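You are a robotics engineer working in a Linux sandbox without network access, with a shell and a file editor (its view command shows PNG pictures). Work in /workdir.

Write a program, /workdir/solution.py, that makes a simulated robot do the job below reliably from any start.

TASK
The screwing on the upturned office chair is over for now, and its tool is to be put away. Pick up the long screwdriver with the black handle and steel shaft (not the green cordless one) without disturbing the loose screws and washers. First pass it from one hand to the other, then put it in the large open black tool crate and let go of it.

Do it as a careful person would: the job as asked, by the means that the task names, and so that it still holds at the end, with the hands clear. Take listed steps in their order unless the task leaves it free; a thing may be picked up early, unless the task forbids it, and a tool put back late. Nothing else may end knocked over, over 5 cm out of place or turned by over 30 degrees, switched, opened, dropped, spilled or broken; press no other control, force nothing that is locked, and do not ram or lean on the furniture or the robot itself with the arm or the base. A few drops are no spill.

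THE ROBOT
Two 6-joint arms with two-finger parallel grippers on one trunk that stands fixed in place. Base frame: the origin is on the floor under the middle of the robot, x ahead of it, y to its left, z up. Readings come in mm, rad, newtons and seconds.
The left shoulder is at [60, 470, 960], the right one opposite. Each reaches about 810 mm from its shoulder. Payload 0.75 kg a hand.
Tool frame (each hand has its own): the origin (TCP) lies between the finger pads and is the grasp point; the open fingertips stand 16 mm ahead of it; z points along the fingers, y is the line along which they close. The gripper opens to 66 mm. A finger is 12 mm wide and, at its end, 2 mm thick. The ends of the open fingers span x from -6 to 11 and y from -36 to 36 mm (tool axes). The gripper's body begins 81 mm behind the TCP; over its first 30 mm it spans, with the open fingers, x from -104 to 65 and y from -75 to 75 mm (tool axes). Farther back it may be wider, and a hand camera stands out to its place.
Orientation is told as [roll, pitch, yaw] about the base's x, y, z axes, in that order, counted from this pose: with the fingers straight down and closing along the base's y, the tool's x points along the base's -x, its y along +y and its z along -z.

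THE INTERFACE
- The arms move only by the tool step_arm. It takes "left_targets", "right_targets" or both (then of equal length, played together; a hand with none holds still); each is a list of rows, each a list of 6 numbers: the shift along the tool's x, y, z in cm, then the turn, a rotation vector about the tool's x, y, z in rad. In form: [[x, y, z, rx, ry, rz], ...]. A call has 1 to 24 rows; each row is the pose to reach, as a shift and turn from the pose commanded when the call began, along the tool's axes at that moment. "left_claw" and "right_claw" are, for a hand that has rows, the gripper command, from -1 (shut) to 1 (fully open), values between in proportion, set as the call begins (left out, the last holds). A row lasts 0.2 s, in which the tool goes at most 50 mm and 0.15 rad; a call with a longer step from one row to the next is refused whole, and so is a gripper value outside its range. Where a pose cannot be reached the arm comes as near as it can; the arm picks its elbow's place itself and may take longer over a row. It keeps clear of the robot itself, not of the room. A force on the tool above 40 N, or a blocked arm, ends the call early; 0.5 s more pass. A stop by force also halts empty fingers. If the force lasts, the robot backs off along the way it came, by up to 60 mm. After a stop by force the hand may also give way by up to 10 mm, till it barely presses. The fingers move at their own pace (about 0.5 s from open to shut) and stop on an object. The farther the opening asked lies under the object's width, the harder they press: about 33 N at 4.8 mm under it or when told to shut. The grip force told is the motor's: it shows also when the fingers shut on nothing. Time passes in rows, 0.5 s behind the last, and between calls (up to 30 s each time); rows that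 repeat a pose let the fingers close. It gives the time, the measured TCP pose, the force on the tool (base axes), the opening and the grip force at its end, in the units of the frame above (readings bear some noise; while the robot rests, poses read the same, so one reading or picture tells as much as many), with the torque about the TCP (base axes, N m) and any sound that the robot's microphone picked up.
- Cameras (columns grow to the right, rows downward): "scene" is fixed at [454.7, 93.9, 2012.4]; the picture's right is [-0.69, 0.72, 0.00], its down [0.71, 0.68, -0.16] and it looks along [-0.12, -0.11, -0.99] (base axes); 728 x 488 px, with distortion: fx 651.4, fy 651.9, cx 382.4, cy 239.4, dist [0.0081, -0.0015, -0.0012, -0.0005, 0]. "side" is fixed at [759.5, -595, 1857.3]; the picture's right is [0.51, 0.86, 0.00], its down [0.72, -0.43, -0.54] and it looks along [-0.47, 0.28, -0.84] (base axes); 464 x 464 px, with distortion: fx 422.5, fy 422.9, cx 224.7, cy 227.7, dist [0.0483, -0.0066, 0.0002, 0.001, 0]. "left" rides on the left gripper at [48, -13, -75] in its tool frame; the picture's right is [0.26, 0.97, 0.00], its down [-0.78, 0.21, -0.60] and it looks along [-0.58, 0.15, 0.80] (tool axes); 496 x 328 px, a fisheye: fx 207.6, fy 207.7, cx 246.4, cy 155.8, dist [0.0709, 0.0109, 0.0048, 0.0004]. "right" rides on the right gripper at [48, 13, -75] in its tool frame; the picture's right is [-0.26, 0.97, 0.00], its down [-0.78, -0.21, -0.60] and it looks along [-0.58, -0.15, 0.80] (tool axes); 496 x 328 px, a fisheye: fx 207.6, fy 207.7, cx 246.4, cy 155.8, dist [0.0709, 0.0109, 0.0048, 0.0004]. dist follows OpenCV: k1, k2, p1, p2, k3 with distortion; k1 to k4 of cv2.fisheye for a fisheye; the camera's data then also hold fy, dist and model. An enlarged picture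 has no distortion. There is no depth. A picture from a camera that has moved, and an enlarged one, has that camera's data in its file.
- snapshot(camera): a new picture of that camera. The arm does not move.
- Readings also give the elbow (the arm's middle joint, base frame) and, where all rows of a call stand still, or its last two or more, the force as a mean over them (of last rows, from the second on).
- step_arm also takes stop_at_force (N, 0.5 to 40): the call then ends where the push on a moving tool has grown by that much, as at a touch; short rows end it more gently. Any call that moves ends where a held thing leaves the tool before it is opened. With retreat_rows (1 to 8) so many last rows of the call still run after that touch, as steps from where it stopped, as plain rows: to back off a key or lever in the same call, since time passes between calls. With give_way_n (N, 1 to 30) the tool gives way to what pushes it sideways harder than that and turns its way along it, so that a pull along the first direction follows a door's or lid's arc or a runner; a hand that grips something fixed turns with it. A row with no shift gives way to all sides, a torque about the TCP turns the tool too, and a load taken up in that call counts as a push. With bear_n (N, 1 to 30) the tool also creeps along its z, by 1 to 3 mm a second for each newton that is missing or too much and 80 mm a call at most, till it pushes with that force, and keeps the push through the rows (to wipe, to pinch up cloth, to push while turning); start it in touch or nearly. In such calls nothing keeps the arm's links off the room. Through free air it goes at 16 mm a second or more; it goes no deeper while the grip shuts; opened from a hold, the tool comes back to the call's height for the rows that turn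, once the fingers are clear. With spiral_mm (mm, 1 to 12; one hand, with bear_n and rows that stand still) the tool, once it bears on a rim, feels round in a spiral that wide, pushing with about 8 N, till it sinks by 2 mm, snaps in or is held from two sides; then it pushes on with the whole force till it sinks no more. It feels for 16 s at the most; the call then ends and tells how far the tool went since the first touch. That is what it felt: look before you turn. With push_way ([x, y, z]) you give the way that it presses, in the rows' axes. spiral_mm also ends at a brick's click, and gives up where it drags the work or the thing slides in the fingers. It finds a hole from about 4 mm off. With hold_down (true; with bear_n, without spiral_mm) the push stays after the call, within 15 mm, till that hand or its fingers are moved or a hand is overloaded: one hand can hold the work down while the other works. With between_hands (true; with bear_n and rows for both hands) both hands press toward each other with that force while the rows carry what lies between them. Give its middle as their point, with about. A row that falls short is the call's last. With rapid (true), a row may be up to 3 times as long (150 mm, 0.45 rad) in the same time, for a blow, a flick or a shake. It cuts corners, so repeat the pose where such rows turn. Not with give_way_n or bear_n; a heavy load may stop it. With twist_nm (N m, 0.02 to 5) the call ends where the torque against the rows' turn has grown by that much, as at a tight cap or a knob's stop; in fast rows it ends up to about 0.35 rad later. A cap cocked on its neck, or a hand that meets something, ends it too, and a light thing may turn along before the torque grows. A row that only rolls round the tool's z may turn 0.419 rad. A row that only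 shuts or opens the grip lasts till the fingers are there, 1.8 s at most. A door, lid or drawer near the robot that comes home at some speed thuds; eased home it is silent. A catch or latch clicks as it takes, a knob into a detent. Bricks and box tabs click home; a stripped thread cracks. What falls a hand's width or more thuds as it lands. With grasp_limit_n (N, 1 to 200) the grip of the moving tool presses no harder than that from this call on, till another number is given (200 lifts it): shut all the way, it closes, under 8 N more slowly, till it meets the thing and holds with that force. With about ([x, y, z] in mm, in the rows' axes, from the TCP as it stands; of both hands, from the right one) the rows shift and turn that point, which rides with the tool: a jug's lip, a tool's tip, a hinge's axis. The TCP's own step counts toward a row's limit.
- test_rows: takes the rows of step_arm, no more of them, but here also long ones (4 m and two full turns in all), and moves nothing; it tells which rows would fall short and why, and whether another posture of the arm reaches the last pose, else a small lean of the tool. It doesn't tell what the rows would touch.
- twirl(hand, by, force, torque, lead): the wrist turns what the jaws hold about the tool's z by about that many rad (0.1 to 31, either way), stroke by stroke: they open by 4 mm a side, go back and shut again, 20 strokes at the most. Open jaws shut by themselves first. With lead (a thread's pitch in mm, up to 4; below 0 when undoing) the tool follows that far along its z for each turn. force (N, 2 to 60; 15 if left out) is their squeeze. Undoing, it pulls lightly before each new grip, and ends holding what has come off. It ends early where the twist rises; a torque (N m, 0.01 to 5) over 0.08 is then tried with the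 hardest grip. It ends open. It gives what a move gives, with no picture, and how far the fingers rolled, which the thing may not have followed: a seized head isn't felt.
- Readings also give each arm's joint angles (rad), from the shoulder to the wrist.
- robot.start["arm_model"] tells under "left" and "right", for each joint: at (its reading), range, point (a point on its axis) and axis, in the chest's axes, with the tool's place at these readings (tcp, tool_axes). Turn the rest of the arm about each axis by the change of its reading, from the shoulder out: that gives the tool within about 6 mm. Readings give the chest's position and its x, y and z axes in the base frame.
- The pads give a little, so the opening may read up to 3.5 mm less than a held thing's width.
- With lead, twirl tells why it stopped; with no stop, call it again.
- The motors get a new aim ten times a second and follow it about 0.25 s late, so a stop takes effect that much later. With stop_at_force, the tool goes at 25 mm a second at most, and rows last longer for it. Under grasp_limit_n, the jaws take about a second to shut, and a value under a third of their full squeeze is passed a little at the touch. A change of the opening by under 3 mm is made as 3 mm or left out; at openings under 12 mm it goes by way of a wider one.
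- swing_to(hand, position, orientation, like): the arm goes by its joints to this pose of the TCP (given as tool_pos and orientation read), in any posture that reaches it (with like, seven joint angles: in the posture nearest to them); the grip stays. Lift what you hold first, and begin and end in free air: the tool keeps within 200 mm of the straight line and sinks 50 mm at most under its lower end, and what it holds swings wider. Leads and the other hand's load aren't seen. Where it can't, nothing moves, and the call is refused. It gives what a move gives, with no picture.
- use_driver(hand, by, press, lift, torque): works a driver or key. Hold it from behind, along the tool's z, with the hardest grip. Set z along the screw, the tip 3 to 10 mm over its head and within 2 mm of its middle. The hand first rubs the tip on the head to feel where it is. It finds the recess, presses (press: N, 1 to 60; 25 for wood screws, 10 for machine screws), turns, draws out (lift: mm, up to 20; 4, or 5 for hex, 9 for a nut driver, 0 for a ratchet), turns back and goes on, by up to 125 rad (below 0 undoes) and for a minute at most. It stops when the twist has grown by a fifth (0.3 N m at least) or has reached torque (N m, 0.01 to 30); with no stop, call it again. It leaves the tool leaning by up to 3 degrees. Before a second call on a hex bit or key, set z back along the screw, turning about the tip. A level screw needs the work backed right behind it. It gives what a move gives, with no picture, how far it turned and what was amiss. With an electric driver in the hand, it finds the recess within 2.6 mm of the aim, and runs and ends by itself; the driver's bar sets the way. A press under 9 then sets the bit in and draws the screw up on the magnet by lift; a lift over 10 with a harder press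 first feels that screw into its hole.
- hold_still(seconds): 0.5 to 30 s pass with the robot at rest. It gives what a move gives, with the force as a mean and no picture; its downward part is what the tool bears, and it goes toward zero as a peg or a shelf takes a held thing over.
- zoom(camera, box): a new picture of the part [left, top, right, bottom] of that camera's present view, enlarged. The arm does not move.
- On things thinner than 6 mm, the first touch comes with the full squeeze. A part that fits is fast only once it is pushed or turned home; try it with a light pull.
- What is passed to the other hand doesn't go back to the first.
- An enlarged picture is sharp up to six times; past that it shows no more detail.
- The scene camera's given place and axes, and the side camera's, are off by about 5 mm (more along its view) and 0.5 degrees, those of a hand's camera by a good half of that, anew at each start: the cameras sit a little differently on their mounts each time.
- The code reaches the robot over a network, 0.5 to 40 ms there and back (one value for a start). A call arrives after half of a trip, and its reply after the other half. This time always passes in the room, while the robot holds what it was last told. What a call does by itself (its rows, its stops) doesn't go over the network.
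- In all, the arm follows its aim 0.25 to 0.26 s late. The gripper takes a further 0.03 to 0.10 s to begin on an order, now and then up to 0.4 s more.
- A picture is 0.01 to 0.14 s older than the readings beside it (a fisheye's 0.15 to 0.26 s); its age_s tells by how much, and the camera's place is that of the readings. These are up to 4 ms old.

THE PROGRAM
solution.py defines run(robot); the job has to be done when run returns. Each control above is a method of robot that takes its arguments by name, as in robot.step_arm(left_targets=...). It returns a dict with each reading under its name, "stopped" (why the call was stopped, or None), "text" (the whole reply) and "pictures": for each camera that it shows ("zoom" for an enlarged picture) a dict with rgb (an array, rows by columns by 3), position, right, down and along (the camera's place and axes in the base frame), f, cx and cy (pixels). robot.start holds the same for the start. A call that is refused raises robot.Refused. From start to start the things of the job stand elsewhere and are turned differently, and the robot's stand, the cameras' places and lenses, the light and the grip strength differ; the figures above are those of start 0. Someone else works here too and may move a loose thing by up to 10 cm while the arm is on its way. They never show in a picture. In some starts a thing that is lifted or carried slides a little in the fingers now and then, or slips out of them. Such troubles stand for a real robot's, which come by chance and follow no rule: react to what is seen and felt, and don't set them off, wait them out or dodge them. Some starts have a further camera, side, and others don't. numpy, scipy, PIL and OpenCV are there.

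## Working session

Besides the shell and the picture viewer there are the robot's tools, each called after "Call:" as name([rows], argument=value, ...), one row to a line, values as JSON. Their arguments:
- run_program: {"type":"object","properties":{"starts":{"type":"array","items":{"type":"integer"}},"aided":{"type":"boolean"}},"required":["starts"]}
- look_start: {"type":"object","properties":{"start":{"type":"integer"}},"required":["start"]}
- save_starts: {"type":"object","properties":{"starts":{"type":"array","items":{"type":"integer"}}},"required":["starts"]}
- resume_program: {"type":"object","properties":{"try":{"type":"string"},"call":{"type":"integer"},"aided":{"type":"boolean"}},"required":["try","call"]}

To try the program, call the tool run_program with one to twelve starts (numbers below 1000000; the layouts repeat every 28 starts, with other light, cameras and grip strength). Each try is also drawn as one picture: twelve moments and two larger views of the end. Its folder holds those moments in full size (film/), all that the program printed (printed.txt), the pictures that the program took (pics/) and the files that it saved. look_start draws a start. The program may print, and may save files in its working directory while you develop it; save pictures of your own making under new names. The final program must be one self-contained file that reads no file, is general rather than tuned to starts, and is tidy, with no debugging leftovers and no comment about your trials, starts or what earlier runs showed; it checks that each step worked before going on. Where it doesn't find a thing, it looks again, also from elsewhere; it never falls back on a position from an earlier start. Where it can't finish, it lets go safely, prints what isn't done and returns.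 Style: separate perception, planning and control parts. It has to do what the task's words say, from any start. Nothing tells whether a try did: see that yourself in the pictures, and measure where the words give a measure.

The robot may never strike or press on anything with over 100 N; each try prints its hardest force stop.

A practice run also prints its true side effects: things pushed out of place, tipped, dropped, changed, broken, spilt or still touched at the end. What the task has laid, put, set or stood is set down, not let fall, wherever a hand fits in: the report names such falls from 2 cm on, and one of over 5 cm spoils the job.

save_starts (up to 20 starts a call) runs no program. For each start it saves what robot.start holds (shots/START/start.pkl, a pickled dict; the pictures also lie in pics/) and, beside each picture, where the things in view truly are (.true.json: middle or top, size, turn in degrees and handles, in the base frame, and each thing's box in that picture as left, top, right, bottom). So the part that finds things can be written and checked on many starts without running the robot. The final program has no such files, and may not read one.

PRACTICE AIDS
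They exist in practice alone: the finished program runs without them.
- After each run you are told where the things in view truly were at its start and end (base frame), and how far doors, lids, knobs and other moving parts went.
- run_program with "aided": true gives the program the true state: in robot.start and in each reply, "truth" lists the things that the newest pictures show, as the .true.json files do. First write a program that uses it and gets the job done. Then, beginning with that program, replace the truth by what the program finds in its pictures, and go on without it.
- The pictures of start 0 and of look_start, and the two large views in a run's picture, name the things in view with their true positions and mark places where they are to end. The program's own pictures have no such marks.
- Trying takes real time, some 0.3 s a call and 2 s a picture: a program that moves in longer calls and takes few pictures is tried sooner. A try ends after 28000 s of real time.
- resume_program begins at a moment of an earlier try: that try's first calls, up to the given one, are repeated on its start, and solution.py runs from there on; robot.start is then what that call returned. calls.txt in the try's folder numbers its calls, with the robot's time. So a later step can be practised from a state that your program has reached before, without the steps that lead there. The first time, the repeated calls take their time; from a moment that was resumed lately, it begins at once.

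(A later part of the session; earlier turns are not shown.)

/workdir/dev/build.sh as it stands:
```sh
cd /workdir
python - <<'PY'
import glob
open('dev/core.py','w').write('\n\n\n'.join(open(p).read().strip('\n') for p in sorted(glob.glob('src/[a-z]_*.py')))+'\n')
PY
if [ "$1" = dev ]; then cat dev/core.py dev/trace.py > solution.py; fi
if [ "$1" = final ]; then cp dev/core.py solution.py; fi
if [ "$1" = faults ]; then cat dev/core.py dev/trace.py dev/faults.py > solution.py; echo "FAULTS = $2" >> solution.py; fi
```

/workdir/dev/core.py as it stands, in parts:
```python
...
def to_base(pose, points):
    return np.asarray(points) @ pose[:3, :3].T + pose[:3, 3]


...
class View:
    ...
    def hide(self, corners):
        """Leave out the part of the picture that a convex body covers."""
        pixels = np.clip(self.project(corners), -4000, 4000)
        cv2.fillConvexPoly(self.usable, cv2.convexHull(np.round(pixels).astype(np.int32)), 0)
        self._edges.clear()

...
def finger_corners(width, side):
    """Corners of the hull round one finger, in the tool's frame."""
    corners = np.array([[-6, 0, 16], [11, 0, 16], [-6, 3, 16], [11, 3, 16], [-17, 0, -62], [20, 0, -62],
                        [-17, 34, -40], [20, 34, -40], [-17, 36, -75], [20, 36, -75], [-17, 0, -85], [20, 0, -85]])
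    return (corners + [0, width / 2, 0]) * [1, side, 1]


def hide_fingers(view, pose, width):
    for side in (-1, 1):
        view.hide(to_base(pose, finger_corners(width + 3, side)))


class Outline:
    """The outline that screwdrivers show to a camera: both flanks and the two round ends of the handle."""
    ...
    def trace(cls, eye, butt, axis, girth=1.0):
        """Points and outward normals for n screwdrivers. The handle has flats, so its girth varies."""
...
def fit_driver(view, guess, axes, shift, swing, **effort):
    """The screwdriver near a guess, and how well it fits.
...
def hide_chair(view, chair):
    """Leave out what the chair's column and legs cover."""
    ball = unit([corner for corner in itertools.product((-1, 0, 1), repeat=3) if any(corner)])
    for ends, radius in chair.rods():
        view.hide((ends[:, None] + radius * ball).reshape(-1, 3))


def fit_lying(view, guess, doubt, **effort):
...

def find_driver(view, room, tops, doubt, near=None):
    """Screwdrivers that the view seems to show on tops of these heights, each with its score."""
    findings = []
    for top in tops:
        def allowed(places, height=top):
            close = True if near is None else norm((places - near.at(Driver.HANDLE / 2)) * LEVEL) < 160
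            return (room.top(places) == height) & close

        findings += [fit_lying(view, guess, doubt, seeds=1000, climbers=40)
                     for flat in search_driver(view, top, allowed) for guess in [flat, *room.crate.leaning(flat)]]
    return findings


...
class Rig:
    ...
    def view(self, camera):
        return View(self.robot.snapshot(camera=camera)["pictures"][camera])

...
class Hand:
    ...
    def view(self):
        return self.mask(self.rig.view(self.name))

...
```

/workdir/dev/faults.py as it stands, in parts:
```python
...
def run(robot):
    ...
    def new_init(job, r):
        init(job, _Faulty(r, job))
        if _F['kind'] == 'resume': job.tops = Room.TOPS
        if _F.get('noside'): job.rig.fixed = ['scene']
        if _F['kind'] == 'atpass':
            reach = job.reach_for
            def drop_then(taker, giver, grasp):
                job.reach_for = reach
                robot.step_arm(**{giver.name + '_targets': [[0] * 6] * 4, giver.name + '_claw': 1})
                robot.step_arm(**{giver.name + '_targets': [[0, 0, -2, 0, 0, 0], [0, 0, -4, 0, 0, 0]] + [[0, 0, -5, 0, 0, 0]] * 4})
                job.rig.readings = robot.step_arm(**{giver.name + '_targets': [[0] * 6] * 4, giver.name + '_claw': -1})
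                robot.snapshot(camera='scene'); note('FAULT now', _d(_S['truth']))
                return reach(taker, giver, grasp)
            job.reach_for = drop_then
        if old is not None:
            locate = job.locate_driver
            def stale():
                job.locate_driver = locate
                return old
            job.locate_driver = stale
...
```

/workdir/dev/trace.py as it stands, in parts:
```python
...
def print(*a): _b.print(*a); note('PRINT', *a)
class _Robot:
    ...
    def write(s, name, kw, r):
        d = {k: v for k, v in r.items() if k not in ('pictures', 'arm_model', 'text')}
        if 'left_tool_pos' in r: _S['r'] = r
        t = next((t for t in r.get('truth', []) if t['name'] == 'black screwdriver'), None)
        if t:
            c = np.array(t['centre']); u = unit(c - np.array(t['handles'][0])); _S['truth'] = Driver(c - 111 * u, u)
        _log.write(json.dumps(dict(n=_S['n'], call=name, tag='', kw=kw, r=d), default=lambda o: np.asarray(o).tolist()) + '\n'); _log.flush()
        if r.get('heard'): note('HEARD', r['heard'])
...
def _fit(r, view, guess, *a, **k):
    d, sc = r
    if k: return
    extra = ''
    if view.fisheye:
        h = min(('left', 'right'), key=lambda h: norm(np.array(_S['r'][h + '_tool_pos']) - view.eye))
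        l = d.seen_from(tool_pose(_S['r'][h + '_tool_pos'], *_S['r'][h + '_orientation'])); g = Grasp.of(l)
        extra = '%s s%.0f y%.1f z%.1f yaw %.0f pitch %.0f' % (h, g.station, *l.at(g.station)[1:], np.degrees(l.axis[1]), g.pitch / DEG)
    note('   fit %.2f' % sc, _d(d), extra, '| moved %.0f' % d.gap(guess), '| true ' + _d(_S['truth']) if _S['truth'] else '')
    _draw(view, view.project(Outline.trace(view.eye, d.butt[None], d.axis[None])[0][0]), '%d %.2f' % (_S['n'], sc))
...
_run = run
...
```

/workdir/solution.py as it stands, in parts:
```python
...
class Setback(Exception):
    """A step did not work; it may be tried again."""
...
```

Call:
run_program(starts=[8,27,2007,24,2003], aided=true)

```text
start 8: the program crashed; ended at 12 s after 5 calls; force stops 0; side effects: none; picture: runs/020_start8/film.png
truly, at the start (base frame, mm): black screwdriver middle [593.0, -320.0, 838.0], turned -147.0 degrees; open tool crate middle [346.0, 60.0, 800.0], turned 92.0 degrees; castor middle [496.0, -365.0, 1269.0], turned -90.0 degrees; wheels of the front right castor middle [496.0, -367.0, 1282.0], turned to -0.0 degrees (shut 0.0, open 360.0); castor middle [547.0, -4.0, 1269.0], turned -90.0 degrees; wheels of the front left castor middle [547.0, -6.0, 1282.0], turned to -0.0 degrees (shut 0.0, open 360.0); cross-head screw middle [658.0, -10.0, 815.0], turned -90.0 degrees; long cross-head screw middle [606.0, -158.0, 829.0], turned -37.0 degrees; scrap of clear wrapping film middle [516.0, -375.0, 830.0], its own corners [[496.0, -338.0, 825.0], [486.0, -407.0, 825.0], [535.0, -409.0, 825.0], [544.0, -351.0, 825.0]], 87% lying open; cross-head screw middle [604.0, -181.0, 829.0], turned -62.0 degrees; cross-head screw middle [615.0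, -187.0, 829.0], turned -78.0 degrees; washer middle [619.0, -199.0, 826.0], turned -90.0 degrees; cross-head screw middle [709.0, -87.0, 829.0], turned 62.0 degrees; cross-head screw middle [704.0, -108.0, 829.0], turned 18.0 degrees
truly, at the end (base frame, mm): black screwdriver middle [593.0, -320.0, 838.0], turned -147.0 degrees; open tool crate middle [346.0, 60.0, 800.0], turned 92.0 degrees; scrap of clear wrapping film middle [516.0, -375.0, 830.0], its own corners [[496.0, -338.0, 825.0], [486.0, -407.0, 825.0], [535.0, -409.0, 825.0], [544.0, -351.0, 825.0]], 87% lying open; cross-head screw middle [463.0, 450.0, 758.0], turned -82.0 degrees; cross-head screw middle [463.0, 492.0, 758.0], turned -114.0 degrees; cross-head screw middle [468.0, 474.0, 758.0], turned -126.0 degrees; cross-head screw middle [474.0, 424.0, 758.0], turned 174.0 degrees; red screw tray middle [480.0, 460.0, 762.0], turned -90.0 degrees; cross-head screw middle [492.0, 468.0, 758.0], turned 140.0 degrees; cross-head screw middle [501.0, 427.0, 758.0], turned -54.0 degrees; cross-head screw middle [565.0, -415.0, 815.0], turned -90.0 degrees; washer middle [463.0, 606.0, 755.0], turned -90.0 degrees; castor middle [496.0, -365.0, 1269.0], turned -90.0 degrees; wheels of the front right castor middle [496.0, -367.0, 1282.0], turned to -0.0 degrees (shut 0.0, open 360.0); washer middle [458.0, 627.0, 755.0], turned -90.0 degrees; washer middle [485.0, 601.0, 755.0], turned -90.0 degrees
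truly, parts that move: wheels of the front right castor turns from 0 (shut) to 360 (open) degrees: -0 at the start, -0 to -0 on the way, -0 at the end; wheels of the front left castor turns from 0 (shut) to 360 (open) degrees: -0 at the start, -0 to -0 on the way, -0 at the end
FAULT {'kind': 'handsonly', 'armed': False, 'noside': True}
Traceback (most recent call last):
  File "solution.py", line 1347, in run
    _run(robot)
    ~~~~^^^^^^^
  File "solution.py", line 1196, in run
    job.carry_on()
    ~~~~~~~~~~~~^^
  File "solution.py", line 1170, in carry_on
    self.pick_up()
    ~~~~~~~~~~~~^^
  File "solution.py", line 1234, in new
    r = old(*a, **k); after(r, *a, **k); return r
  File "solution.py", line 1018, in pick_up
    lying = self.room.settle(self.locate_driver())
                             ~~~~~~~~~~~~~~~~~~^^
  File "solution.py", line 1002, in locate_driver
    for finding in self.sightings():
                   ~~~~~~~~~~~~~~^^
  File "solution.py", line 990, in sightings
    findings = sorted(find_driver(view, self.room, self.tops, doubt), key=self.merit, reverse=True)
                      ~~~~~~~~~~~^^^^^^^^^^^^^^^^^^^^^^^^^^^^^^^^^^^
  File "solution.py", line 1234, in new
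    r = old(*a, **k); after(r, *a, **k); return r
  File "solution.py", line 570, in find_driver
    for flat in search_driver(view, top, allowed) for guess in [flat, *room.crate.leaning(flat)]]
                ~~~~~~~~~~~~~^^^^^^^^^^^^^^^^^^^^
  File "solution.py", line 545, in search_driver
    for pose in search_level(view, top + middle, allowed, outline, np.arange(0, 360, 2.5) * DEG, 2.5, count)]
                ~~~~~~~~~~~~^^^^^^^^^^^^^^^^^^^^^^^^^^^^^^^^^^^^^^^^^^^^^^^^^^^^^^^^^^^^^^^^^^^^^^^^^^^^^^^^
  File "solution.py", line 490, in search_level
    places = places[allowed(places) & view.shows(view.project(places))]
                                      ^^^^^^^^^^
AttributeError: 'NoneType' object has no attribute 'shows'

start 27: the program crashed; ended at 14 s after 6 calls; force stops 0; side effects: none; picture: runs/020_start27/film.png
truly, at the start (base frame, mm): black screwdriver middle [693.0, -370.0, 838.0], turned -147.0 degrees; open tool crate middle [360.0, -19.0, 800.0], turned 85.0 degrees; castor middle [596.0, -415.0, 1269.0], turned -90.0 degrees; wheels of the front right castor middle [596.0, -417.0, 1282.0], turned to -0.0 degrees (shut 0.0, open 360.0); castor middle [647.0, -54.0, 1269.0], turned -90.0 degrees; wheels of the front left castor middle [647.0, -56.0, 1282.0], turned to -0.0 degrees (shut 0.0, open 360.0); scrap of clear wrapping film middle [616.0, -425.0, 830.0], its own corners [[596.0, -388.0, 825.0], [586.0, -456.0, 825.0], [635.0, -459.0, 825.0], [644.0, -400.0, 825.0]], 87% lying open; right bench drawer middle [435.0, -121.0, 623.0], slid to 0.0 (shut 0.0, open 330.0)
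truly, at the end (base frame, mm): black screwdriver middle [693.0, -370.0, 838.0], turned -147.0 degrees; open tool crate middle [360.0, -19.0, 800.0], turned 85.0 degrees; scrap of clear wrapping film middle [616.0, -425.0, 830.0], its own corners [[596.0, -388.0, 825.0], [586.0, -456.0, 825.0], [635.0, -459.0, 825.0], [644.0, -400.0, 825.0]], 87% lying open; red screw tray middle [580.0, 410.0, 762.0], turned -90.0 degrees; blue washer tray middle [580.0, 570.0, 762.0], turned -90.0 degrees; left bench drawer middle [435.0, 496.0, 623.0], slid to 0.0 (shut 0.0, open 330.0); castor middle [596.0, -415.0, 1269.0], turned -90.0 degrees; wheels of the front right castor middle [596.0, -417.0, 1282.0], turned to -0.0 degrees (shut 0.0, open 360.0); cross-head screw middle [665.0, -465.0, 815.0], turned -90.0 degrees
truly, parts that move: wheels of the front right castor turns from 0 (shut) to 360 (open) degrees: -0 at the start, -0 to -0 on the way, -0 at the end; wheels of the front left castor turns from 0 (shut) to 360 (open) degrees: -0 at the start, -0 to -0 on the way, -0 at the end; right bench drawer slides from 0 (shut) to 330 (open) mm: 0 at the start, 0 to 0 on the way, 0 at the end; left bench drawer slides from 0 (shut) to 330 (open) mm: 0 at the start, 0 to 0 on the way, 0 at the end
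FAULT {'kind': 'handsonly', 'armed': False, 'noside': True}
Traceback (most recent call last):
  File "solution.py", line 1347, in run
    _run(robot)
    ~~~~^^^^^^^
  File "solution.py", line 1196, in run
    job.carry_on()
    ~~~~~~~~~~~~^^
  File "solution.py", line 1170, in carry_on
    self.pick_up()
    ~~~~~~~~~~~~^^
  File "solution.py", line 1234, in new
    r = old(*a, **k); after(r, *a, **k); return r
  File "solution.py", line 1018, in pick_up
    lying = self.room.settle(self.locate_driver())
                             ~~~~~~~~~~~~~~~~~~^^
  File "solution.py", line 1002, in locate_driver
    for finding in self.sightings():
                   ~~~~~~~~~~~~~~^^
  File "solution.py", line 990, in sightings
    findings = sorted(find_driver(view, self.room, self.tops, doubt), key=self.merit, reverse=True)
                      ~~~~~~~~~~~^^^^^^^^^^^^^^^^^^^^^^^^^^^^^^^^^^^
  File "solution.py", line 1234, in new
    r = old(*a, **k); after(r, *a, **k); return r
  File "solution.py", line 570, in find_driver
    for flat in search_driver(view, top, allowed) for guess in [flat, *room.crate.leaning(flat)]]
                ~~~~~~~~~~~~~^^^^^^^^^^^^^^^^^^^^
  File "solution.py", line 545, in search_driver
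    for pose in search_level(view, top + middle, allowed, outline, np.arange(0, 360, 2.5) * DEG, 2.5, count)]
                ~~~~~~~~~~~~^^^^^^^^^^^^^^^^^^^^^^^^^^^^^^^^^^^^^^^^^^^^^^^^^^^^^^^^^^^^^^^^^^^^^^^^^^^^^^^^
  File "solution.py", line 490, in search_level
    places = places[allowed(places) & view.shows(view.project(places))]
                                      ^^^^^^^^^^
AttributeError: 'NoneType' object has no attribute 'shows'

start 2007: the program crashed; ended at 12 s after 4 calls; force stops 0; side effects: none; picture: runs/020_start2007/film.png
truly, at the start (base frame, mm): black screwdriver middle [693.0, -370.0, 838.0], turned -147.0 degrees; open tool crate middle [363.0, 139.0, 800.0], turned -76.0 degrees; castor middle [647.0, -54.0, 1269.0], turned -90.0 degrees; wheels of the front left castor middle [647.0, -56.0, 1282.0], turned to -0.0 degrees (shut 0.0, open 360.0)
truly, at the end (base frame, mm): black screwdriver middle [693.0, -370.0, 838.0], turned -147.0 degrees; open tool crate middle [363.0, 139.0, 800.0], turned -76.0 degrees; cross-head screw middle [563.0, 442.0, 758.0], turned -114.0 degrees; cross-head screw middle [563.0, 400.0, 758.0], turned -82.0 degrees; scrap of clear wrapping film middle [616.0, -425.0, 830.0], its own corners [[596.0, -388.0, 825.0], [586.0, -457.0, 825.0], [635.0, -459.0, 825.0], [644.0, -401.0, 825.0]], 87% lying open; cross-head screw middle [568.0, 424.0, 758.0], turned -126.0 degrees; cross-head screw middle [574.0, 374.0, 758.0], turned 174.0 degrees; red screw tray middle [580.0, 410.0, 762.0], turned -90.0 degrees; washer middle [568.0, 529.0, 755.0], turned -90.0 degrees; washer middle [563.0, 556.0, 755.0], turned -90.0 degrees; cross-head screw middle [592.0, 418.0, 758.0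], turned 140.0 degrees; washer middle [558.0, 577.0, 755.0], turned -90.0 degrees; cross-head screw middle [601.0, 377.0, 758.0], turned -54.0 degrees; washer middle [592.0, 528.0, 755.0], turned -90.0 degrees; washer middle [585.0, 551.0, 755.0], turned -90.0 degrees; washer middle [564.0, 598.0, 755.0], turned -90.0 degrees
truly, parts that move: wheels of the front left castor turns from 0 (shut) to 360 (open) degrees: -0 at the start, -0 to -0 on the way, -0 at the end; wheels of the front right castor turns from 0 (shut) to 360 (open) degrees: -0 at the start, -0 to -0 on the way, -0 at the end
FAULT {'kind': 'handsonly', 'armed': False, 'noside': True}
Traceback (most recent call last):
  File "solution.py", line 1347, in run
    _run(robot)
    ~~~~^^^^^^^
  File "solution.py", line 1196, in run
    job.carry_on()
    ~~~~~~~~~~~~^^
  File "solution.py", line 1170, in carry_on
    self.pick_up()
    ~~~~~~~~~~~~^^
  File "solution.py", line 1234, in new
    r = old(*a, **k); after(r, *a, **k); return r
  File "solution.py", line 1018, in pick_up
    lying = self.room.settle(self.locate_driver())
                             ~~~~~~~~~~~~~~~~~~^^
  File "solution.py", line 1002, in locate_driver
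    for finding in self.sightings():
                   ~~~~~~~~~~~~~~^^
  File "solution.py", line 990, in sightings
    findings = sorted(find_driver(view, self.room, self.tops, doubt), key=self.merit, reverse=True)
                      ~~~~~~~~~~~^^^^^^^^^^^^^^^^^^^^^^^^^^^^^^^^^^^
  File "solution.py", line 1234, in new
    r = old(*a, **k); after(r, *a, **k); return r
  File "solution.py", line 570, in find_driver
    for flat in search_driver(view, top, allowed) for guess in [flat, *room.crate.leaning(flat)]]
                ~~~~~~~~~~~~~^^^^^^^^^^^^^^^^^^^^
  File "solution.py", line 545, in search_driver
    for pose in search_level(view, top + middle, allowed, outline, np.arange(0, 360, 2.5) * DEG, 2.5, count)]
                ~~~~~~~~~~~~^^^^^^^^^^^^^^^^^^^^^^^^^^^^^^^^^^^^^^^^^^^^^^^^^^^^^^^^^^^^^^^^^^^^^^^^^^^^^^^^
  File "solution.py", line 490, in search_level
    places = places[allowed(places) & view.shows(view.project(places))]
                                      ^^^^^^^^^^
AttributeError: 'NoneType' object has no attribute 'shows'

start 24: the program crashed; ended at 15 s after 6 calls; force stops 0; side effects: none; picture: runs/020_start24/film.png
truly, at the start (base frame, mm): black screwdriver middle [693.0, -320.0, 838.0], turned -147.0 degrees; open tool crate middle [390.0, 204.0, 800.0], turned 89.0 degrees; castor middle [647.0, -4.0, 1269.0], turned -90.0 degrees; wheels of the front left castor middle [647.0, -6.0, 1282.0], turned to -0.0 degrees (shut 0.0, open 360.0)
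truly, at the end (base frame, mm): black screwdriver middle [693.0, -320.0, 838.0], turned -147.0 degrees; open tool crate middle [390.0, 204.0, 800.0], turned 89.0 degrees; cross-head screw middle [563.0, 450.0, 758.0], turned -82.0 degrees; cross-head screw middle [563.0, 492.0, 758.0], turned -114.0 degrees; cross-head screw middle [568.0, 474.0, 758.0], turned -126.0 degrees; cross-head screw middle [573.0, 425.0, 758.0], turned 174.0 degrees; scrap of clear wrapping film middle [616.0, -375.0, 830.0], its own corners [[596.0, -338.0, 825.0], [586.0, -406.0, 825.0], [635.0, -409.0, 825.0], [644.0, -350.0, 825.0]], 87% lying open; red screw tray middle [580.0, 460.0, 762.0], turned -90.0 degrees; cross-head screw middle [592.0, 469.0, 758.0], turned 140.0 degrees; cross-head screw middle [601.0, 427.0, 758.0], turned -54.0 degrees; washer middle [568.0, 580.0, 755.0], turned -90.0 degrees; washer middle [563.0, 606.0, 755.0], turned -90.0 degrees; washer middle [558.0, 627.0, 755.0], turned -90.0 degrees; castor middle [596.0, -365.0, 1269.0], turned -90.0 degrees; wheels of the front right castor middle [596.0, -367.0, 1282.0], turned to -0.0 degrees (shut 0.0, open 360.0); washer middle [592.0, 578.0, 755.0], turned -90.0 degrees
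truly, parts that move: wheels of the front left castor turns from 0 (shut) to 360 (open) degrees: -0 at the start, -0 to -0 on the way, -0 at the end; wheels of the front right castor turns from 0 (shut) to 360 (open) degrees: -0 at the start, -0 to -0 on the way, -0 at the end
FAULT {'kind': 'handsonly', 'armed': False, 'noside': True}
Traceback (most recent call last):
  File "solution.py", line 1347, in run
    _run(robot)
    ~~~~^^^^^^^
  File "solution.py", line 1196, in run
    job.carry_on()
    ~~~~~~~~~~~~^^
  File "solution.py", line 1170, in carry_on
    self.pick_up()
    ~~~~~~~~~~~~^^
  File "solution.py", line 1234, in new
    r = old(*a, **k); after(r, *a, **k); return r
  File "solution.py", line 1018, in pick_up
    lying = self.room.settle(self.locate_driver())
                             ~~~~~~~~~~~~~~~~~~^^
  File "solution.py", line 1002, in locate_driver
    for finding in self.sightings():
                   ~~~~~~~~~~~~~~^^
  File "solution.py", line 990, in sightings
    findings = sorted(find_driver(view, self.room, self.tops, doubt), key=self.merit, reverse=True)
                      ~~~~~~~~~~~^^^^^^^^^^^^^^^^^^^^^^^^^^^^^^^^^^^
  File "solution.py", line 1234, in new
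    r = old(*a, **k); after(r, *a, **k); return r
  File "solution.py", line 570, in find_driver
    for flat in search_driver(view, top, allowed) for guess in [flat, *room.crate.leaning(flat)]]
                ~~~~~~~~~~~~~^^^^^^^^^^^^^^^^^^^^
  File "solution.py", line 545, in search_driver
    for pose in search_level(view, top + middle, allowed, outline, np.arange(0, 360, 2.5) * DEG, 2.5, count)]
                ~~~~~~~~~~~~^^^^^^^^^^^^^^^^^^^^^^^^^^^^^^^^^^^^^^^^^^^^^^^^^^^^^^^^^^^^^^^^^^^^^^^^^^^^^^^^
  File "solution.py", line 490, in search_level
    places = places[allowed(places) & view.shows(view.project(places))]
                                      ^^^^^^^^^^
AttributeError: 'NoneType' object has no attribute 'shows'

start 2003: the program crashed; ended at 14 s after 6 calls; force stops 0; side effects: none; picture: runs/020_start2003/film.png
truly, at the start (base frame, mm): black screwdriver middle [593.0, -320.0, 838.0], turned -147.0 degrees; open tool crate middle [325.0, 238.0, 800.0], turned -84.0 degrees; castor middle [547.0, -4.0, 1269.0], turned -90.0 degrees; wheels of the front left castor middle [547.0, -6.0, 1282.0], turned to -0.0 degrees (shut 0.0, open 360.0); cross-head screw middle [658.0, -10.0, 815.0], turned -90.0 degrees; long cross-head screw middle [606.0, -158.0, 829.0], turned -37.0 degrees; cross-head screw middle [604.0, -181.0, 829.0], turned -62.0 degrees; cross-head screw middle [615.0, -187.0, 829.0], turned -78.0 degrees
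truly, at the end (base frame, mm): black screwdriver middle [593.0, -320.0, 838.0], turned -147.0 degrees; open tool crate middle [325.0, 238.0, 800.0], turned -84.0 degrees; scrap of clear wrapping film middle [516.0, -375.0, 830.0], its own corners [[496.0, -338.0, 825.0], [486.0, -407.0, 825.0], [535.0, -409.0, 825.0], [544.0, -351.0, 825.0]], 87% lying open; cross-head screw middle [463.0, 450.0, 758.0], turned -82.0 degrees; cross-head screw middle [463.0, 492.0, 758.0], turned -114.0 degrees; cross-head screw middle [468.0, 474.0, 758.0], turned -126.0 degrees; cross-head screw middle [474.0, 424.0, 758.0], turned 174.0 degrees; red screw tray middle [480.0, 460.0, 762.0], turned -90.0 degrees; cross-head screw middle [492.0, 468.0, 758.0], turned 140.0 degrees; cross-head screw middle [501.0, 427.0, 758.0], turned -54.0 degrees; washer middle [468.0, 579.0, 755.0], turned -90.0 degrees; cross-head screw middle [565.0, -415.0, 815.0], turned -90.0 degrees; castor middle [496.0, -365.0, 1269.0], turned -90.0 degrees; washer middle [463.0, 606.0, 755.0], turned -90.0 degrees; wheels of the front right castor middle [496.0, -367.0, 1282.0], turned to -0.0 degrees (shut 0.0, open 360.0); washer middle [492.0, 578.0, 755.0], turned -90.0 degrees
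truly, parts that move: wheels of the front left castor turns from 0 (shut) to 360 (open) degrees: -0 at the start, -0 to -0 on the way, -0 at the end; wheels of the front right castor turns from 0 (shut) to 360 (open) degrees: -0 at the start, -0 to -0 on the way, -0 at the end
FAULT {'kind': 'handsonly', 'armed': False, 'noside': True}
Traceback (most recent call last):
  File "solution.py", line 1347, in run
    _run(robot)
    ~~~~^^^^^^^
  File "solution.py", line 1196, in run
    job.carry_on()
    ~~~~~~~~~~~~^^
  File "solution.py", line 1170, in carry_on
    self.pick_up()
    ~~~~~~~~~~~~^^
  File "solution.py", line 1234, in new
    r = old(*a, **k); after(r, *a, **k); return r
  File "solution.py", line 1018, in pick_up
    lying = self.room.settle(self.locate_driver())
                             ~~~~~~~~~~~~~~~~~~^^
  File "solution.py", line 1002, in locate_driver
    for finding in self.sightings():
                   ~~~~~~~~~~~~~~^^
  File "solution.py", line 990, in sightings
    findings = sorted(find_driver(view, self.room, self.tops, doubt), key=self.merit, reverse=True)
                      ~~~~~~~~~~~^^^^^^^^^^^^^^^^^^^^^^^^^^^^^^^^^^^
  File "solution.py", line 1234, in new
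    r = old(*a, **k); after(r, *a, **k); return r
  File "solution.py", line 570, in find_driver
    for flat in search_driver(view, top, allowed) for guess in [flat, *room.crate.leaning(flat)]]
                ~~~~~~~~~~~~~^^^^^^^^^^^^^^^^^^^^
  File "solution.py", line 545, in search_driver
    for pose in search_level(view, top + middle, allowed, outline, np.arange(0, 360, 2.5) * DEG, 2.5, count)]
                ~~~~~~~~~~~~^^^^^^^^^^^^^^^^^^^^^^^^^^^^^^^^^^^^^^^^^^^^^^^^^^^^^^^^^^^^^^^^^^^^^^^^^^^^^^^^
  File "solution.py", line 490, in search_level
    places = places[allowed(places) & view.shows(view.project(places))]
                                      ^^^^^^^^^^
AttributeError: 'NoneType' object has no attribute 'shows'
```

```bash
cd /workdir && cat > dev/sub.py <<'EOF'
def sub(p, pairs):
    s=open(p).read()
    for a,b in pairs:
        assert a in s,(p,a)
        s=s.replace(a,b)
    open(p,'w').write(s)
EOF
python - <<'EOF'
import sys; sys.path.insert(0,'dev')
from sub import sub
sub('src/d_see_driver.py',[
('''def hide_fingers(view, pose, width):
    for side in (-1, 1):
        view.hide(to_base(pose, finger_corners(width + 3, side)))
''','''def hide_fingers(view, pose, width):
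    """The view without what the fingers cover."""
    for side in (-1, 1):
        view.hide(to_base(pose, finger_corners(width + 3, side)))
    return view
''')])
sub('src/e_search.py',[
('''    """Leave out what the chair's column and legs cover."""''','''    """The view without what the chair's column and legs cover."""'''),
('''        view.hide((ends[:, None] + radius * ball).reshape(-1, 3))
''','''        view.hide((ends[:, None] + radius * ball).reshape(-1, 3))
    return view
'''),
('''def find_driver(''','''def fit_close_up(view, guess, doubt):
    """Fit in an enlarged picture, with room to the sides: the guess may have taken a shadow for the handle."""
    return fit_driver(view, guess, np.eye(3), [15, 15, doubt], [doubt / 2, doubt / 2, 6], seeds=12000)


def find_driver('''),
])
sub('dev/trace.py',[("    if k: return\n    extra","    if k and k.get('seeds') != 12000: return\n    extra")])
sub('dev/faults.py',[("        if _F['kind'] == 'atpass':","""        if _F['kind'] == 'handsonly':
            points = job.viewpoints
            job.viewpoints = lambda: (p for p in points() if p[0] not in ('scene', 'side'))
            job.pass_over = lambda: 1 / 0
        if _F['kind'] == 'atpass':"""),
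("    _run(robot)\n","    try: _run(robot)\n    except ZeroDivisionError: pass\n")])
print('edits ok')
EOF
sh dev/build.sh faults "[dict(kind='handsonly', noside=True)]"; awk 'length>120{print FILENAME": "FNR": "length}' dev/core.py; python -c "import ast;ast.parse(open('/workdir/solution.py').read())"; grep -c "return view$" solution.py
```

```text
edits ok
2
```

Call:
run_program(starts=[8,27,2007], aided=true)

```text
start 8: the program ran to its end; ended at 58 s after 32 calls; force stops 0; side effects: screwdriver is still touched; picture: runs/021_start8/film.png
truly, at the start (base frame, mm): black screwdriver middle [593.0, -320.0, 838.0], turned -147.0 degrees; open tool crate middle [346.0, 60.0, 800.0], turned 92.0 degrees; castor middle [496.0, -365.0, 1269.0], turned -90.0 degrees; wheels of the front right castor middle [496.0, -367.0, 1282.0], turned to -0.0 degrees (shut 0.0, open 360.0); castor middle [547.0, -4.0, 1269.0], turned -90.0 degrees; wheels of the front left castor middle [547.0, -6.0, 1282.0], turned to -0.0 degrees (shut 0.0, open 360.0); cross-head screw middle [658.0, -10.0, 815.0], turned -90.0 degrees; long cross-head screw middle [606.0, -158.0, 829.0], turned -37.0 degrees; scrap of clear wrapping film middle [516.0, -375.0, 830.0], its own corners [[496.0, -338.0, 825.0], [486.0, -407.0, 825.0], [535.0, -409.0, 825.0], [544.0, -351.0, 825.0]], 87% lying open; cross-head screw middle [604.0, -181.0, 829.0], turned -62.0 degrees; cross-head screw middle [615.0, -187.0, 829.0], turned -78.0 degrees; washer middle [619.0, -199.0, 826.0], turned -90.0 degrees; cross-head screw middle [709.0, -87.0, 829.0], turned 62.0 degrees; cross-head screw middle [704.0, -108.0, 829.0], turned 18.0 degrees
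truly, at the end (base frame, mm): black screwdriver middle [593.0, -322.0, 919.0], turned -146.0 degrees; open tool crate middle [346.0, 60.0, 800.0], turned 92.0 degrees; washer middle [619.0, -199.0, 826.0], turned -90.0 degrees; cross-head screw middle [604.0, -181.0, 829.0], turned -62.0 degrees; cross-head screw middle [615.0, -187.0, 829.0], turned -78.0 degrees; long cross-head screw middle [606.0, -158.0, 829.0], turned -37.0 degrees; tilt tension knob middle [690.0, -197.0, 911.0], turned to 360.0 degrees (shut 0.0, open 1080.0); scrap of clear wrapping film middle [516.0, -375.0, 830.0], its own corners [[496.0, -338.0, 825.0], [486.0, -407.0, 825.0], [535.0, -409.0, 825.0], [544.0, -351.0, 825.0]], 87% lying open; front right plate thread middle [645.0, -281.0, 790.0], slid to -0.0 (shut 0.0, open 0.0); cross-head screw middle [565.0, -415.0, 815.0], turned -90.0 degrees; tilt housing middle [732.0, -203.0, 856.0], turned to -0.0 degrees (shut 0.0, open 14.0); chair seat middle [720.0, -210.0, 787.0], turned -90.0 degrees; tilt mechanism middle [761.0, -203.0, 847.0], turned -94.0 degrees; front left plate thread middle [655.0, -111.0, 790.0], slid to -0.0 (shut 0.0, open 0.0); cross-head screw middle [704.0, -108.0, 829.0], turned 18.0 degrees; gas lift middle [770.0, -203.0, 992.0], turned -90.0 degrees
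truly, parts that move: wheels of the front right castor turns from 0 (shut) to 360 (open) degrees: -0 at the start, -0 to -0 on the way, -0 at the end; wheels of the front left castor turns from 0 (shut) to 360 (open) degrees: -0 at the start, -0 to -0 on the way, -0 at the end; tilt tension knob turns from 0 (shut) to 1080 (open) degrees: 360 at the start, 360 to 360 on the way, 360 at the end; front right plate thread slides from 0 (shut) to 0 (open) mm: -0 at the start, -0 to -0 on the way, -0 at the end; tilt housing turns from 0 (shut) to 14 (open) degrees: -0 at the start, -0 to -0 on the way, -0 at the end; front left plate thread slides from 0 (shut) to 0 (open) mm: -0 at the start, -0 to -0 on the way, -0 at the end
FAULT {'kind': 'handsonly', 'armed': False, 'noside': True}

start 27: the program ran to its end; ended at 46 s after 23 calls; force stops 0; side effects: screwdriver is still touched; picture: runs/021_start27/film.png
truly, at the start (base frame, mm): black screwdriver middle [693.0, -370.0, 838.0], turned -147.0 degrees; open tool crate middle [360.0, -19.0, 800.0], turned 85.0 degrees; castor middle [596.0, -415.0, 1269.0], turned -90.0 degrees; wheels of the front right castor middle [596.0, -417.0, 1282.0], turned to -0.0 degrees (shut 0.0, open 360.0); castor middle [647.0, -54.0, 1269.0], turned -90.0 degrees; wheels of the front left castor middle [647.0, -56.0, 1282.0], turned to -0.0 degrees (shut 0.0, open 360.0); scrap of clear wrapping film middle [616.0, -425.0, 830.0], its own corners [[596.0, -388.0, 825.0], [586.0, -456.0, 825.0], [635.0, -459.0, 825.0], [644.0, -400.0, 825.0]], 87% lying open; right bench drawer middle [435.0, -121.0, 623.0], slid to 0.0 (shut 0.0, open 330.0)
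truly, at the end (base frame, mm): black screwdriver middle [677.0, -387.0, 913.0], turned -146.0 degrees; open tool crate middle [360.0, -19.0, 800.0], turned 85.0 degrees; scrap of clear wrapping film middle [616.0, -425.0, 830.0], its own corners [[596.0, -388.0, 825.0], [586.0, -456.0, 825.0], [635.0, -459.0, 825.0], [644.0, -400.0, 825.0]], 87% lying open; washer middle [719.0, -249.0, 826.0], turned -90.0 degrees; cross-head screw middle [704.0, -231.0, 829.0], turned -62.0 degrees; cross-head screw middle [715.0, -237.0, 829.0], turned -77.0 degrees; long cross-head screw middle [706.0, -208.0, 829.0], turned -37.0 degrees; tilt tension knob middle [790.0, -246.0, 911.0], turned to 360.0 degrees (shut 0.0, open 1080.0); front right plate thread middle [745.0, -331.0, 790.0], slid to -0.0 (shut 0.0, open 0.0); cross-head screw middle [665.0, -465.0, 815.0], turned -90.0 degrees; tilt housing middle [832.0, -253.0, 856.0], turned to -0.0 degrees (shut 0.0, open 14.0); chair seat middle [820.0, -260.0, 787.0], turned -90.0 degrees; tilt mechanism middle [861.0, -253.0, 847.0], turned -93.0 degrees; front left plate thread middle [755.0, -161.0, 790.0], slid to -0.0 (shut 0.0, open 0.0); cross-head screw middle [799.0, -474.0, 815.0], turned -90.0 degrees; cross-head screw middle [804.0, -158.0, 829.0], turned 18.0 degrees
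truly, parts that move: wheels of the front right castor turns from 0 (shut) to 360 (open) degrees: -0 at the start, -0 to -0 on the way, -0 at the end; wheels of the front left castor turns from 0 (shut) to 360 (open) degrees: -0 at the start, -0 to -0 on the way, -0 at the end; right bench drawer slides from 0 (shut) to 330 (open) mm: 0 at the start, 0 to 0 on the way, 0 at the end; left bench drawer slides from 0 (shut) to 330 (open) mm: 0 at the start, 0 to 0 on the way, 0 at the end; tilt tension knob turns from 0 (shut) to 1080 (open) degrees: 360 at the start, 360 to 360 on the way, 360 at the end; front right plate thread slides from 0 (shut) to 0 (open) mm: -0 at the start, -0 to -0 on the way, -0 at the end; tilt housing turns from 0 (shut) to 14 (open) degrees: -0 at the start, -0 to -0 on the way, -0 at the end; front left plate thread slides from 0 (shut) to 0 (open) mm: -0 at the start, -0 to -0 on the way, -0 at the end
FAULT {'kind': 'handsonly', 'armed': False, 'noside': True}

start 2007: the program ran to its end; ended at 46 s after 22 calls; force stops 0; side effects: screwdriver is still touched; picture: runs/021_start2007/film.png
truly, at the start (base frame, mm): black screwdriver middle [693.0, -370.0, 838.0], turned -147.0 degrees; open tool crate middle [363.0, 139.0, 800.0], turned -76.0 degrees; castor middle [647.0, -54.0, 1269.0], turned -90.0 degrees; wheels of the front left castor middle [647.0, -56.0, 1282.0], turned to -0.0 degrees (shut 0.0, open 360.0)
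truly, at the end (base frame, mm): black screwdriver middle [676.0, -389.0, 914.0], turned -149.0 degrees; open tool crate middle [363.0, 139.0, 800.0], turned -76.0 degrees; scrap of clear wrapping film middle [616.0, -425.0, 830.0], its own corners [[596.0, -388.0, 825.0], [586.0, -457.0, 825.0], [635.0, -459.0, 825.0], [644.0, -401.0, 825.0]], 87% lying open; washer middle [719.0, -249.0, 826.0], turned -90.0 degrees; cross-head screw middle [704.0, -231.0, 829.0], turned -62.0 degrees; cross-head screw middle [715.0, -237.0, 829.0], turned -78.0 degrees; long cross-head screw middle [706.0, -208.0, 829.0], turned -37.0 degrees; front right plate thread middle [745.0, -331.0, 790.0], slid to -0.0 (shut 0.0, open 0.0); tilt tension knob middle [790.0, -247.0, 911.0], turned to 360.0 degrees (shut 0.0, open 1080.0); cross-head screw middle [665.0, -465.0, 815.0], turned -90.0 degrees; tilt housing middle [832.0, -253.0, 856.0], turned to -0.0 degrees (shut 0.0, open 14.0); chair seat middle [820.0, -260.0, 787.0], turned -90.0 degrees; tilt mechanism middle [861.0, -253.0, 847.0], turned -94.0 degrees; front left plate thread middle [755.0, -161.0, 790.0], slid to -0.0 (shut 0.0, open 0.0); cross-head screw middle [799.0, -474.0, 815.0], turned -90.0 degrees; cross-head screw middle [804.0, -158.0, 829.0], turned 18.0 degrees
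truly, parts that move: wheels of the front left castor turns from 0 (shut) to 360 (open) degrees: -0 at the start, -0 to -0 on the way, -0 at the end; wheels of the front right castor turns from 0 (shut) to 360 (open) degrees: -0 at the start, -0 to -0 on the way, -0 at the end; tilt tension knob turns from 0 (shut) to 1080 (open) degrees: 360 at the start, 360 to 360 on the way, 360 at the end; front right plate thread slides from 0 (shut) to 0 (open) mm: -0 at the start, -0 to -0 on the way, -0 at the end; tilt housing turns from 0 (shut) to 14 (open) degrees: -0 at the start, -0 to -0 on the way, -0 at the end; front left plate thread slides from 0 (shut) to 0 (open) mm: -0 at the start, -0 to -0 on the way, -0 at the end
FAULT {'kind': 'handsonly', 'armed': False, 'noside': True}
```

```bash
cd /workdir && for r in runs/021_*; do echo == $r; grep "found\|PRINT\|done\|fit" $r/trace.txt | head -14 | cut -c1-150; done
```

```text
== runs/021_start2007
  0 PRINT FAULT {'kind': 'handsonly', 'armed': False, 'noside': True}
  3 ==== done survey time 9.3
  5    found 0.58 [ 655. -313.  839.] az -54 el -3 | 0.51 [ 885. -484.  873.] az 173 el -15 | 0.43 [ 936. -244.  879.] az -170 el -5
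  6    fit 0.61 [ 652. -314.  842.] az -54 el -3  | moved 5 | true [ 664. -327.  840.] az -57 el -2
  9    fit 0.75 [ 670. -324.  833.] az -56 el -2 right s10 y9.1 z91.9 yaw -3 pitch 1 | moved 23 | true [ 664. -327.  840.] az -57 el -2
 12    fit 0.74 [ 669. -325.  833.] az -56 el -1 right s33 y-2.9 z60.8 yaw 0 pitch 1 | moved 2 | true [ 664. -327.  840.] az -57 el -2
 14    fit 0.70 [ 669. -325.  834.] az -56 el -1 right s36 y0.4 z40.2 yaw 0 pitch -0 | moved 1 | true [ 664. -327.  840.] az -57 el -2
 16    fit 0.63 [ 669. -326.  834.] az -56 el -2 right s32 y2.9 z20.2 yaw 0 pitch -1 | moved 1 | true [ 664. -327.  840.] az -57 el -2
 19    fit 0.62 [ 669. -326.  834.] az -56 el -2 right s31 y-2.9 z15.2 yaw -0 pitch 0 | moved 1 | true [ 664. -327.  840.] az -57 el -2
 22 ==== done pick_up time 45.9
== runs/021_start27
  0 PRINT FAULT {'kind': 'handsonly', 'armed': False, 'noside': True}
  5 ==== done survey time 11.3
  7    found 0.63 [ 650. -323.  841.] az -57 el -4 | 0.43 [ 819. -469.  852.] az 7 el -7 | 0.40 [ 930. -266.  881.] az -173 el -4
  8    fit 0.56 [ 657. -323.  838.] az -58 el -4  | moved 8 | true [ 665. -326.  840.] az -58 el -2
 11    fit 0.71 [ 663. -323.  842.] az -58 el -5 right s29 y8.6 z79.9 yaw -1 pitch -3 | moved 8 | true [ 665. -326.  840.] az -58 el -2
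 14    fit 0.73 [ 664. -324.  840.] az -58 el -4 right s31 y-2.8 z62.1 yaw 0 pitch 1 | moved 3 | true [ 665. -326.  840.] az -58 el -2
 16    fit 0.69 [ 664. -325.  840.] az -59 el -3 right s34 y-2.0 z44.6 yaw -0 pitch 0 | moved 1 | true [ 665. -326.  840.] az -58 el -2
 18    fit 0.65 [ 663. -326.  842.] az -59 el -4 right s33 y3.0 z20.3 yaw -0 pitch 0 | moved 2 | true [ 665. -326.  840.] az -58 el -2
 20    fit 0.60 [ 663. -326.  841.] az -59 el -4 right s33 y1.7 z10.6 yaw -0 pitch -0 | moved 2 | true [ 665. -326.  840.] az -58 el -2
 23 ==== done pick_up time 46.0
== runs/021_start8
  0 PRINT FAULT {'kind': 'handsonly', 'armed': False, 'noside': True}
  4 ==== done survey time 10.2
  6    found 0.49 [ 608. -283.  831.] az -46 el 0 | 0.48 [ 600. -284.  836.] az -44 el -1 | 0.40 [ 844. -445.  856.] az -19 el -4
  7    fit 0.48 [ 617. -270.  830.] az -40 el -6  | moved 40 | true [ 564. -277.  840.] az -57 el -2
  8    fit 0.46 [ 588. -269.  843.] az -45 el -5  | moved 23 | true [ 564. -277.  840.] az -57 el -2
  9    fit 0.36 [ 848. -443.  855.] az -18 el -5  | moved 8 | true [ 564. -277.  840.] az -57 el -2
 11    found 0.34 [ 780. -115.  845.] az 2 el -2 | 0.34 [ 905. -272.  841.] az -3 el 3 | 0.31 [ 869. -120.  815.] az 5 el -2
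 12    fit 0.33 [ 767. -140.  841.] az 0 el 1  | moved 34 | true [ 564. -277.  840.] az -57 el -2
 13    fit 0.40 [ 919. -277.  828.] az -9 el -18  | moved 74 | true [ 564. -277.  840.] az -57 el -2
 14    fit 0.30 [ 865. -142.  809.] az -0 el 6  | moved 41 | true [ 564. -277.  840.] az -57 el -2
 16    found 0.77 [ 586. -272.  845.] az -57 el 1 | 0.76 [ 570. -265.  856.] az -56 el -1 | 0.36 [ 705. -149.  860.] az -3 el -3
 17    fit 0.61 [ 584. -270.  848.] az -58 el 2  | moved 6 | true [ 564. -277.  840.] az -57 el -2
 20    fit 0.70 [ 567. -276.  841.] az -56 el 0 right s33 y-18.0 z78.2 yaw 2 pitch 3 | moved 20 | true [ 564. -277.  840.] az -57 el -2
 23    fit 0.70 [ 566. -275.  843.] az -56 el 0 right s35 y-2.8 z52.6 yaw 1 pitch 0 | moved 2 | true [ 564. -277.  840.] az -57 el -2
```

```bash
cd /workdir && python - <<'EOF'
import sys; sys.path.insert(0,'dev')
from sub import sub
sub('dev/faults.py',[("        if _F['kind'] == 'atpass':","""        if _F['kind'] == 'giveup':
            ff = find_furniture
            def weak(views, kind):
                thing, score = ff(views, kind)
                return thing, (0.1 if kind is Crate and job.room is None and len(views) < 4 else score)
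            globals()['find_furniture'] = weak
            def never(*a): raise Setback('made up')
            job.reach_for = never
        if _F['kind'] == 'atpass':""")])
print('edits ok')
EOF
sh dev/build.sh faults "[dict(kind='giveup', noside=True)]"; python -c "import ast;ast.parse(open('/workdir/solution.py').read())"; grep -c giveup solution.py
```

```text
edits ok
2
```

Call:
run_program(starts=[43], aided=true)

```text
start 43: the program ran to its end; ended at 258 s after 146 calls; force stops 0; side effects: none; picture: runs/022_start43/film.png
truly, at the start (base frame, mm): black screwdriver middle [593.0, -320.0, 838.0], turned -147.0 degrees; open tool crate middle [325.0, 238.0, 800.0], turned -84.0 degrees; castor middle [547.0, -4.0, 1269.0], turned -90.0 degrees; wheels of the front left castor middle [547.0, -6.0, 1282.0], turned to -0.0 degrees (shut 0.0, open 360.0)
truly, at the end (base frame, mm): black screwdriver middle [348.0, 177.0, 767.0], turned 5.0 degrees; open tool crate middle [320.0, 231.0, 800.0], turned -84.0 degrees; scrap of clear wrapping film middle [516.0, -375.0, 830.0], its own corners [[496.0, -338.0, 825.0], [486.0, -407.0, 825.0], [535.0, -409.0, 825.0], [544.0, -351.0, 825.0]], 87% lying open; cross-head screw middle [463.0, 450.0, 758.0], turned -82.0 degrees; cross-head screw middle [463.0, 492.0, 758.0], turned -114.0 degrees; cross-head screw middle [468.0, 474.0, 758.0], turned -126.0 degrees; cross-head screw middle [474.0, 424.0, 758.0], turned 174.0 degrees; front right castor socket middle [496.0, -349.0, 1230.0], turned to 0.0 degrees (shut 0.0, open 360.0); red screw tray middle [480.0, 460.0, 762.0], turned -90.0 degrees; cross-head screw middle [492.0, 468.0, 758.0], turned 140.0 degrees;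 cross-head screw middle [501.0, 427.0, 758.0], turned -54.0 degrees; washer middle [468.0, 579.0, 755.0], turned -90.0 degrees; cross-head screw middle [565.0, -415.0, 815.0], turned -90.0 degrees; castor middle [496.0, -365.0, 1268.0], turned -90.0 degrees; wheels of the front right castor middle [496.0, -367.0, 1282.0], turned to -0.0 degrees (shut 0.0, open 360.0); washer middle [463.0, 606.0, 755.0], turned -90.0 degrees
truly, parts that move: wheels of the front left castor turns from 0 (shut) to 360 (open) degrees: -0 at the start, -0 to -0 on the way, -0 at the end; wheels of the front right castor turns from 0 (shut) to 360 (open) degrees: -0 at the start, -0 to -0 on the way, -0 at the end; driver bit turns from 0 (shut) to 360 (open) degrees: 0 at the start, 0 to 0 on the way, 0 at the end; front right castor socket turns from 0 (shut) to 360 (open) degrees: 0 at the start, 0 to 0 on the way, 0 at the end; tilt tension knob turns from 0 (shut) to 1080 (open) degrees: 360 at the start, 360 to 360 on the way, 360 at the end; front right plate thread slides from 0 (shut) to 0 (open) mm: -0 at the start, -0 to -0 on the way, -0 at the end; tilt housing turns from 0 (shut) to 14 (open) degrees: -0 at the start, -0 to -0 on the way, -0 at the end; front left plate thread slides from 0 (shut) to 0 (open) mm: -0 at the start, -0 to -0 on the way, -0 at the end
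FAULT {'kind': 'giveup', 'armed': False, 'noside': True}
Setback: made up.
Setback: made up.
Setback: made up.
Setback: made up.
Setback: made up.
Setback: made up.
Setback: made up.
Setback: made up.
Setback: made up.
Setback: made up.
Not done: the screwdriver was not passed to the other hand and seen to lie in the crate.
```

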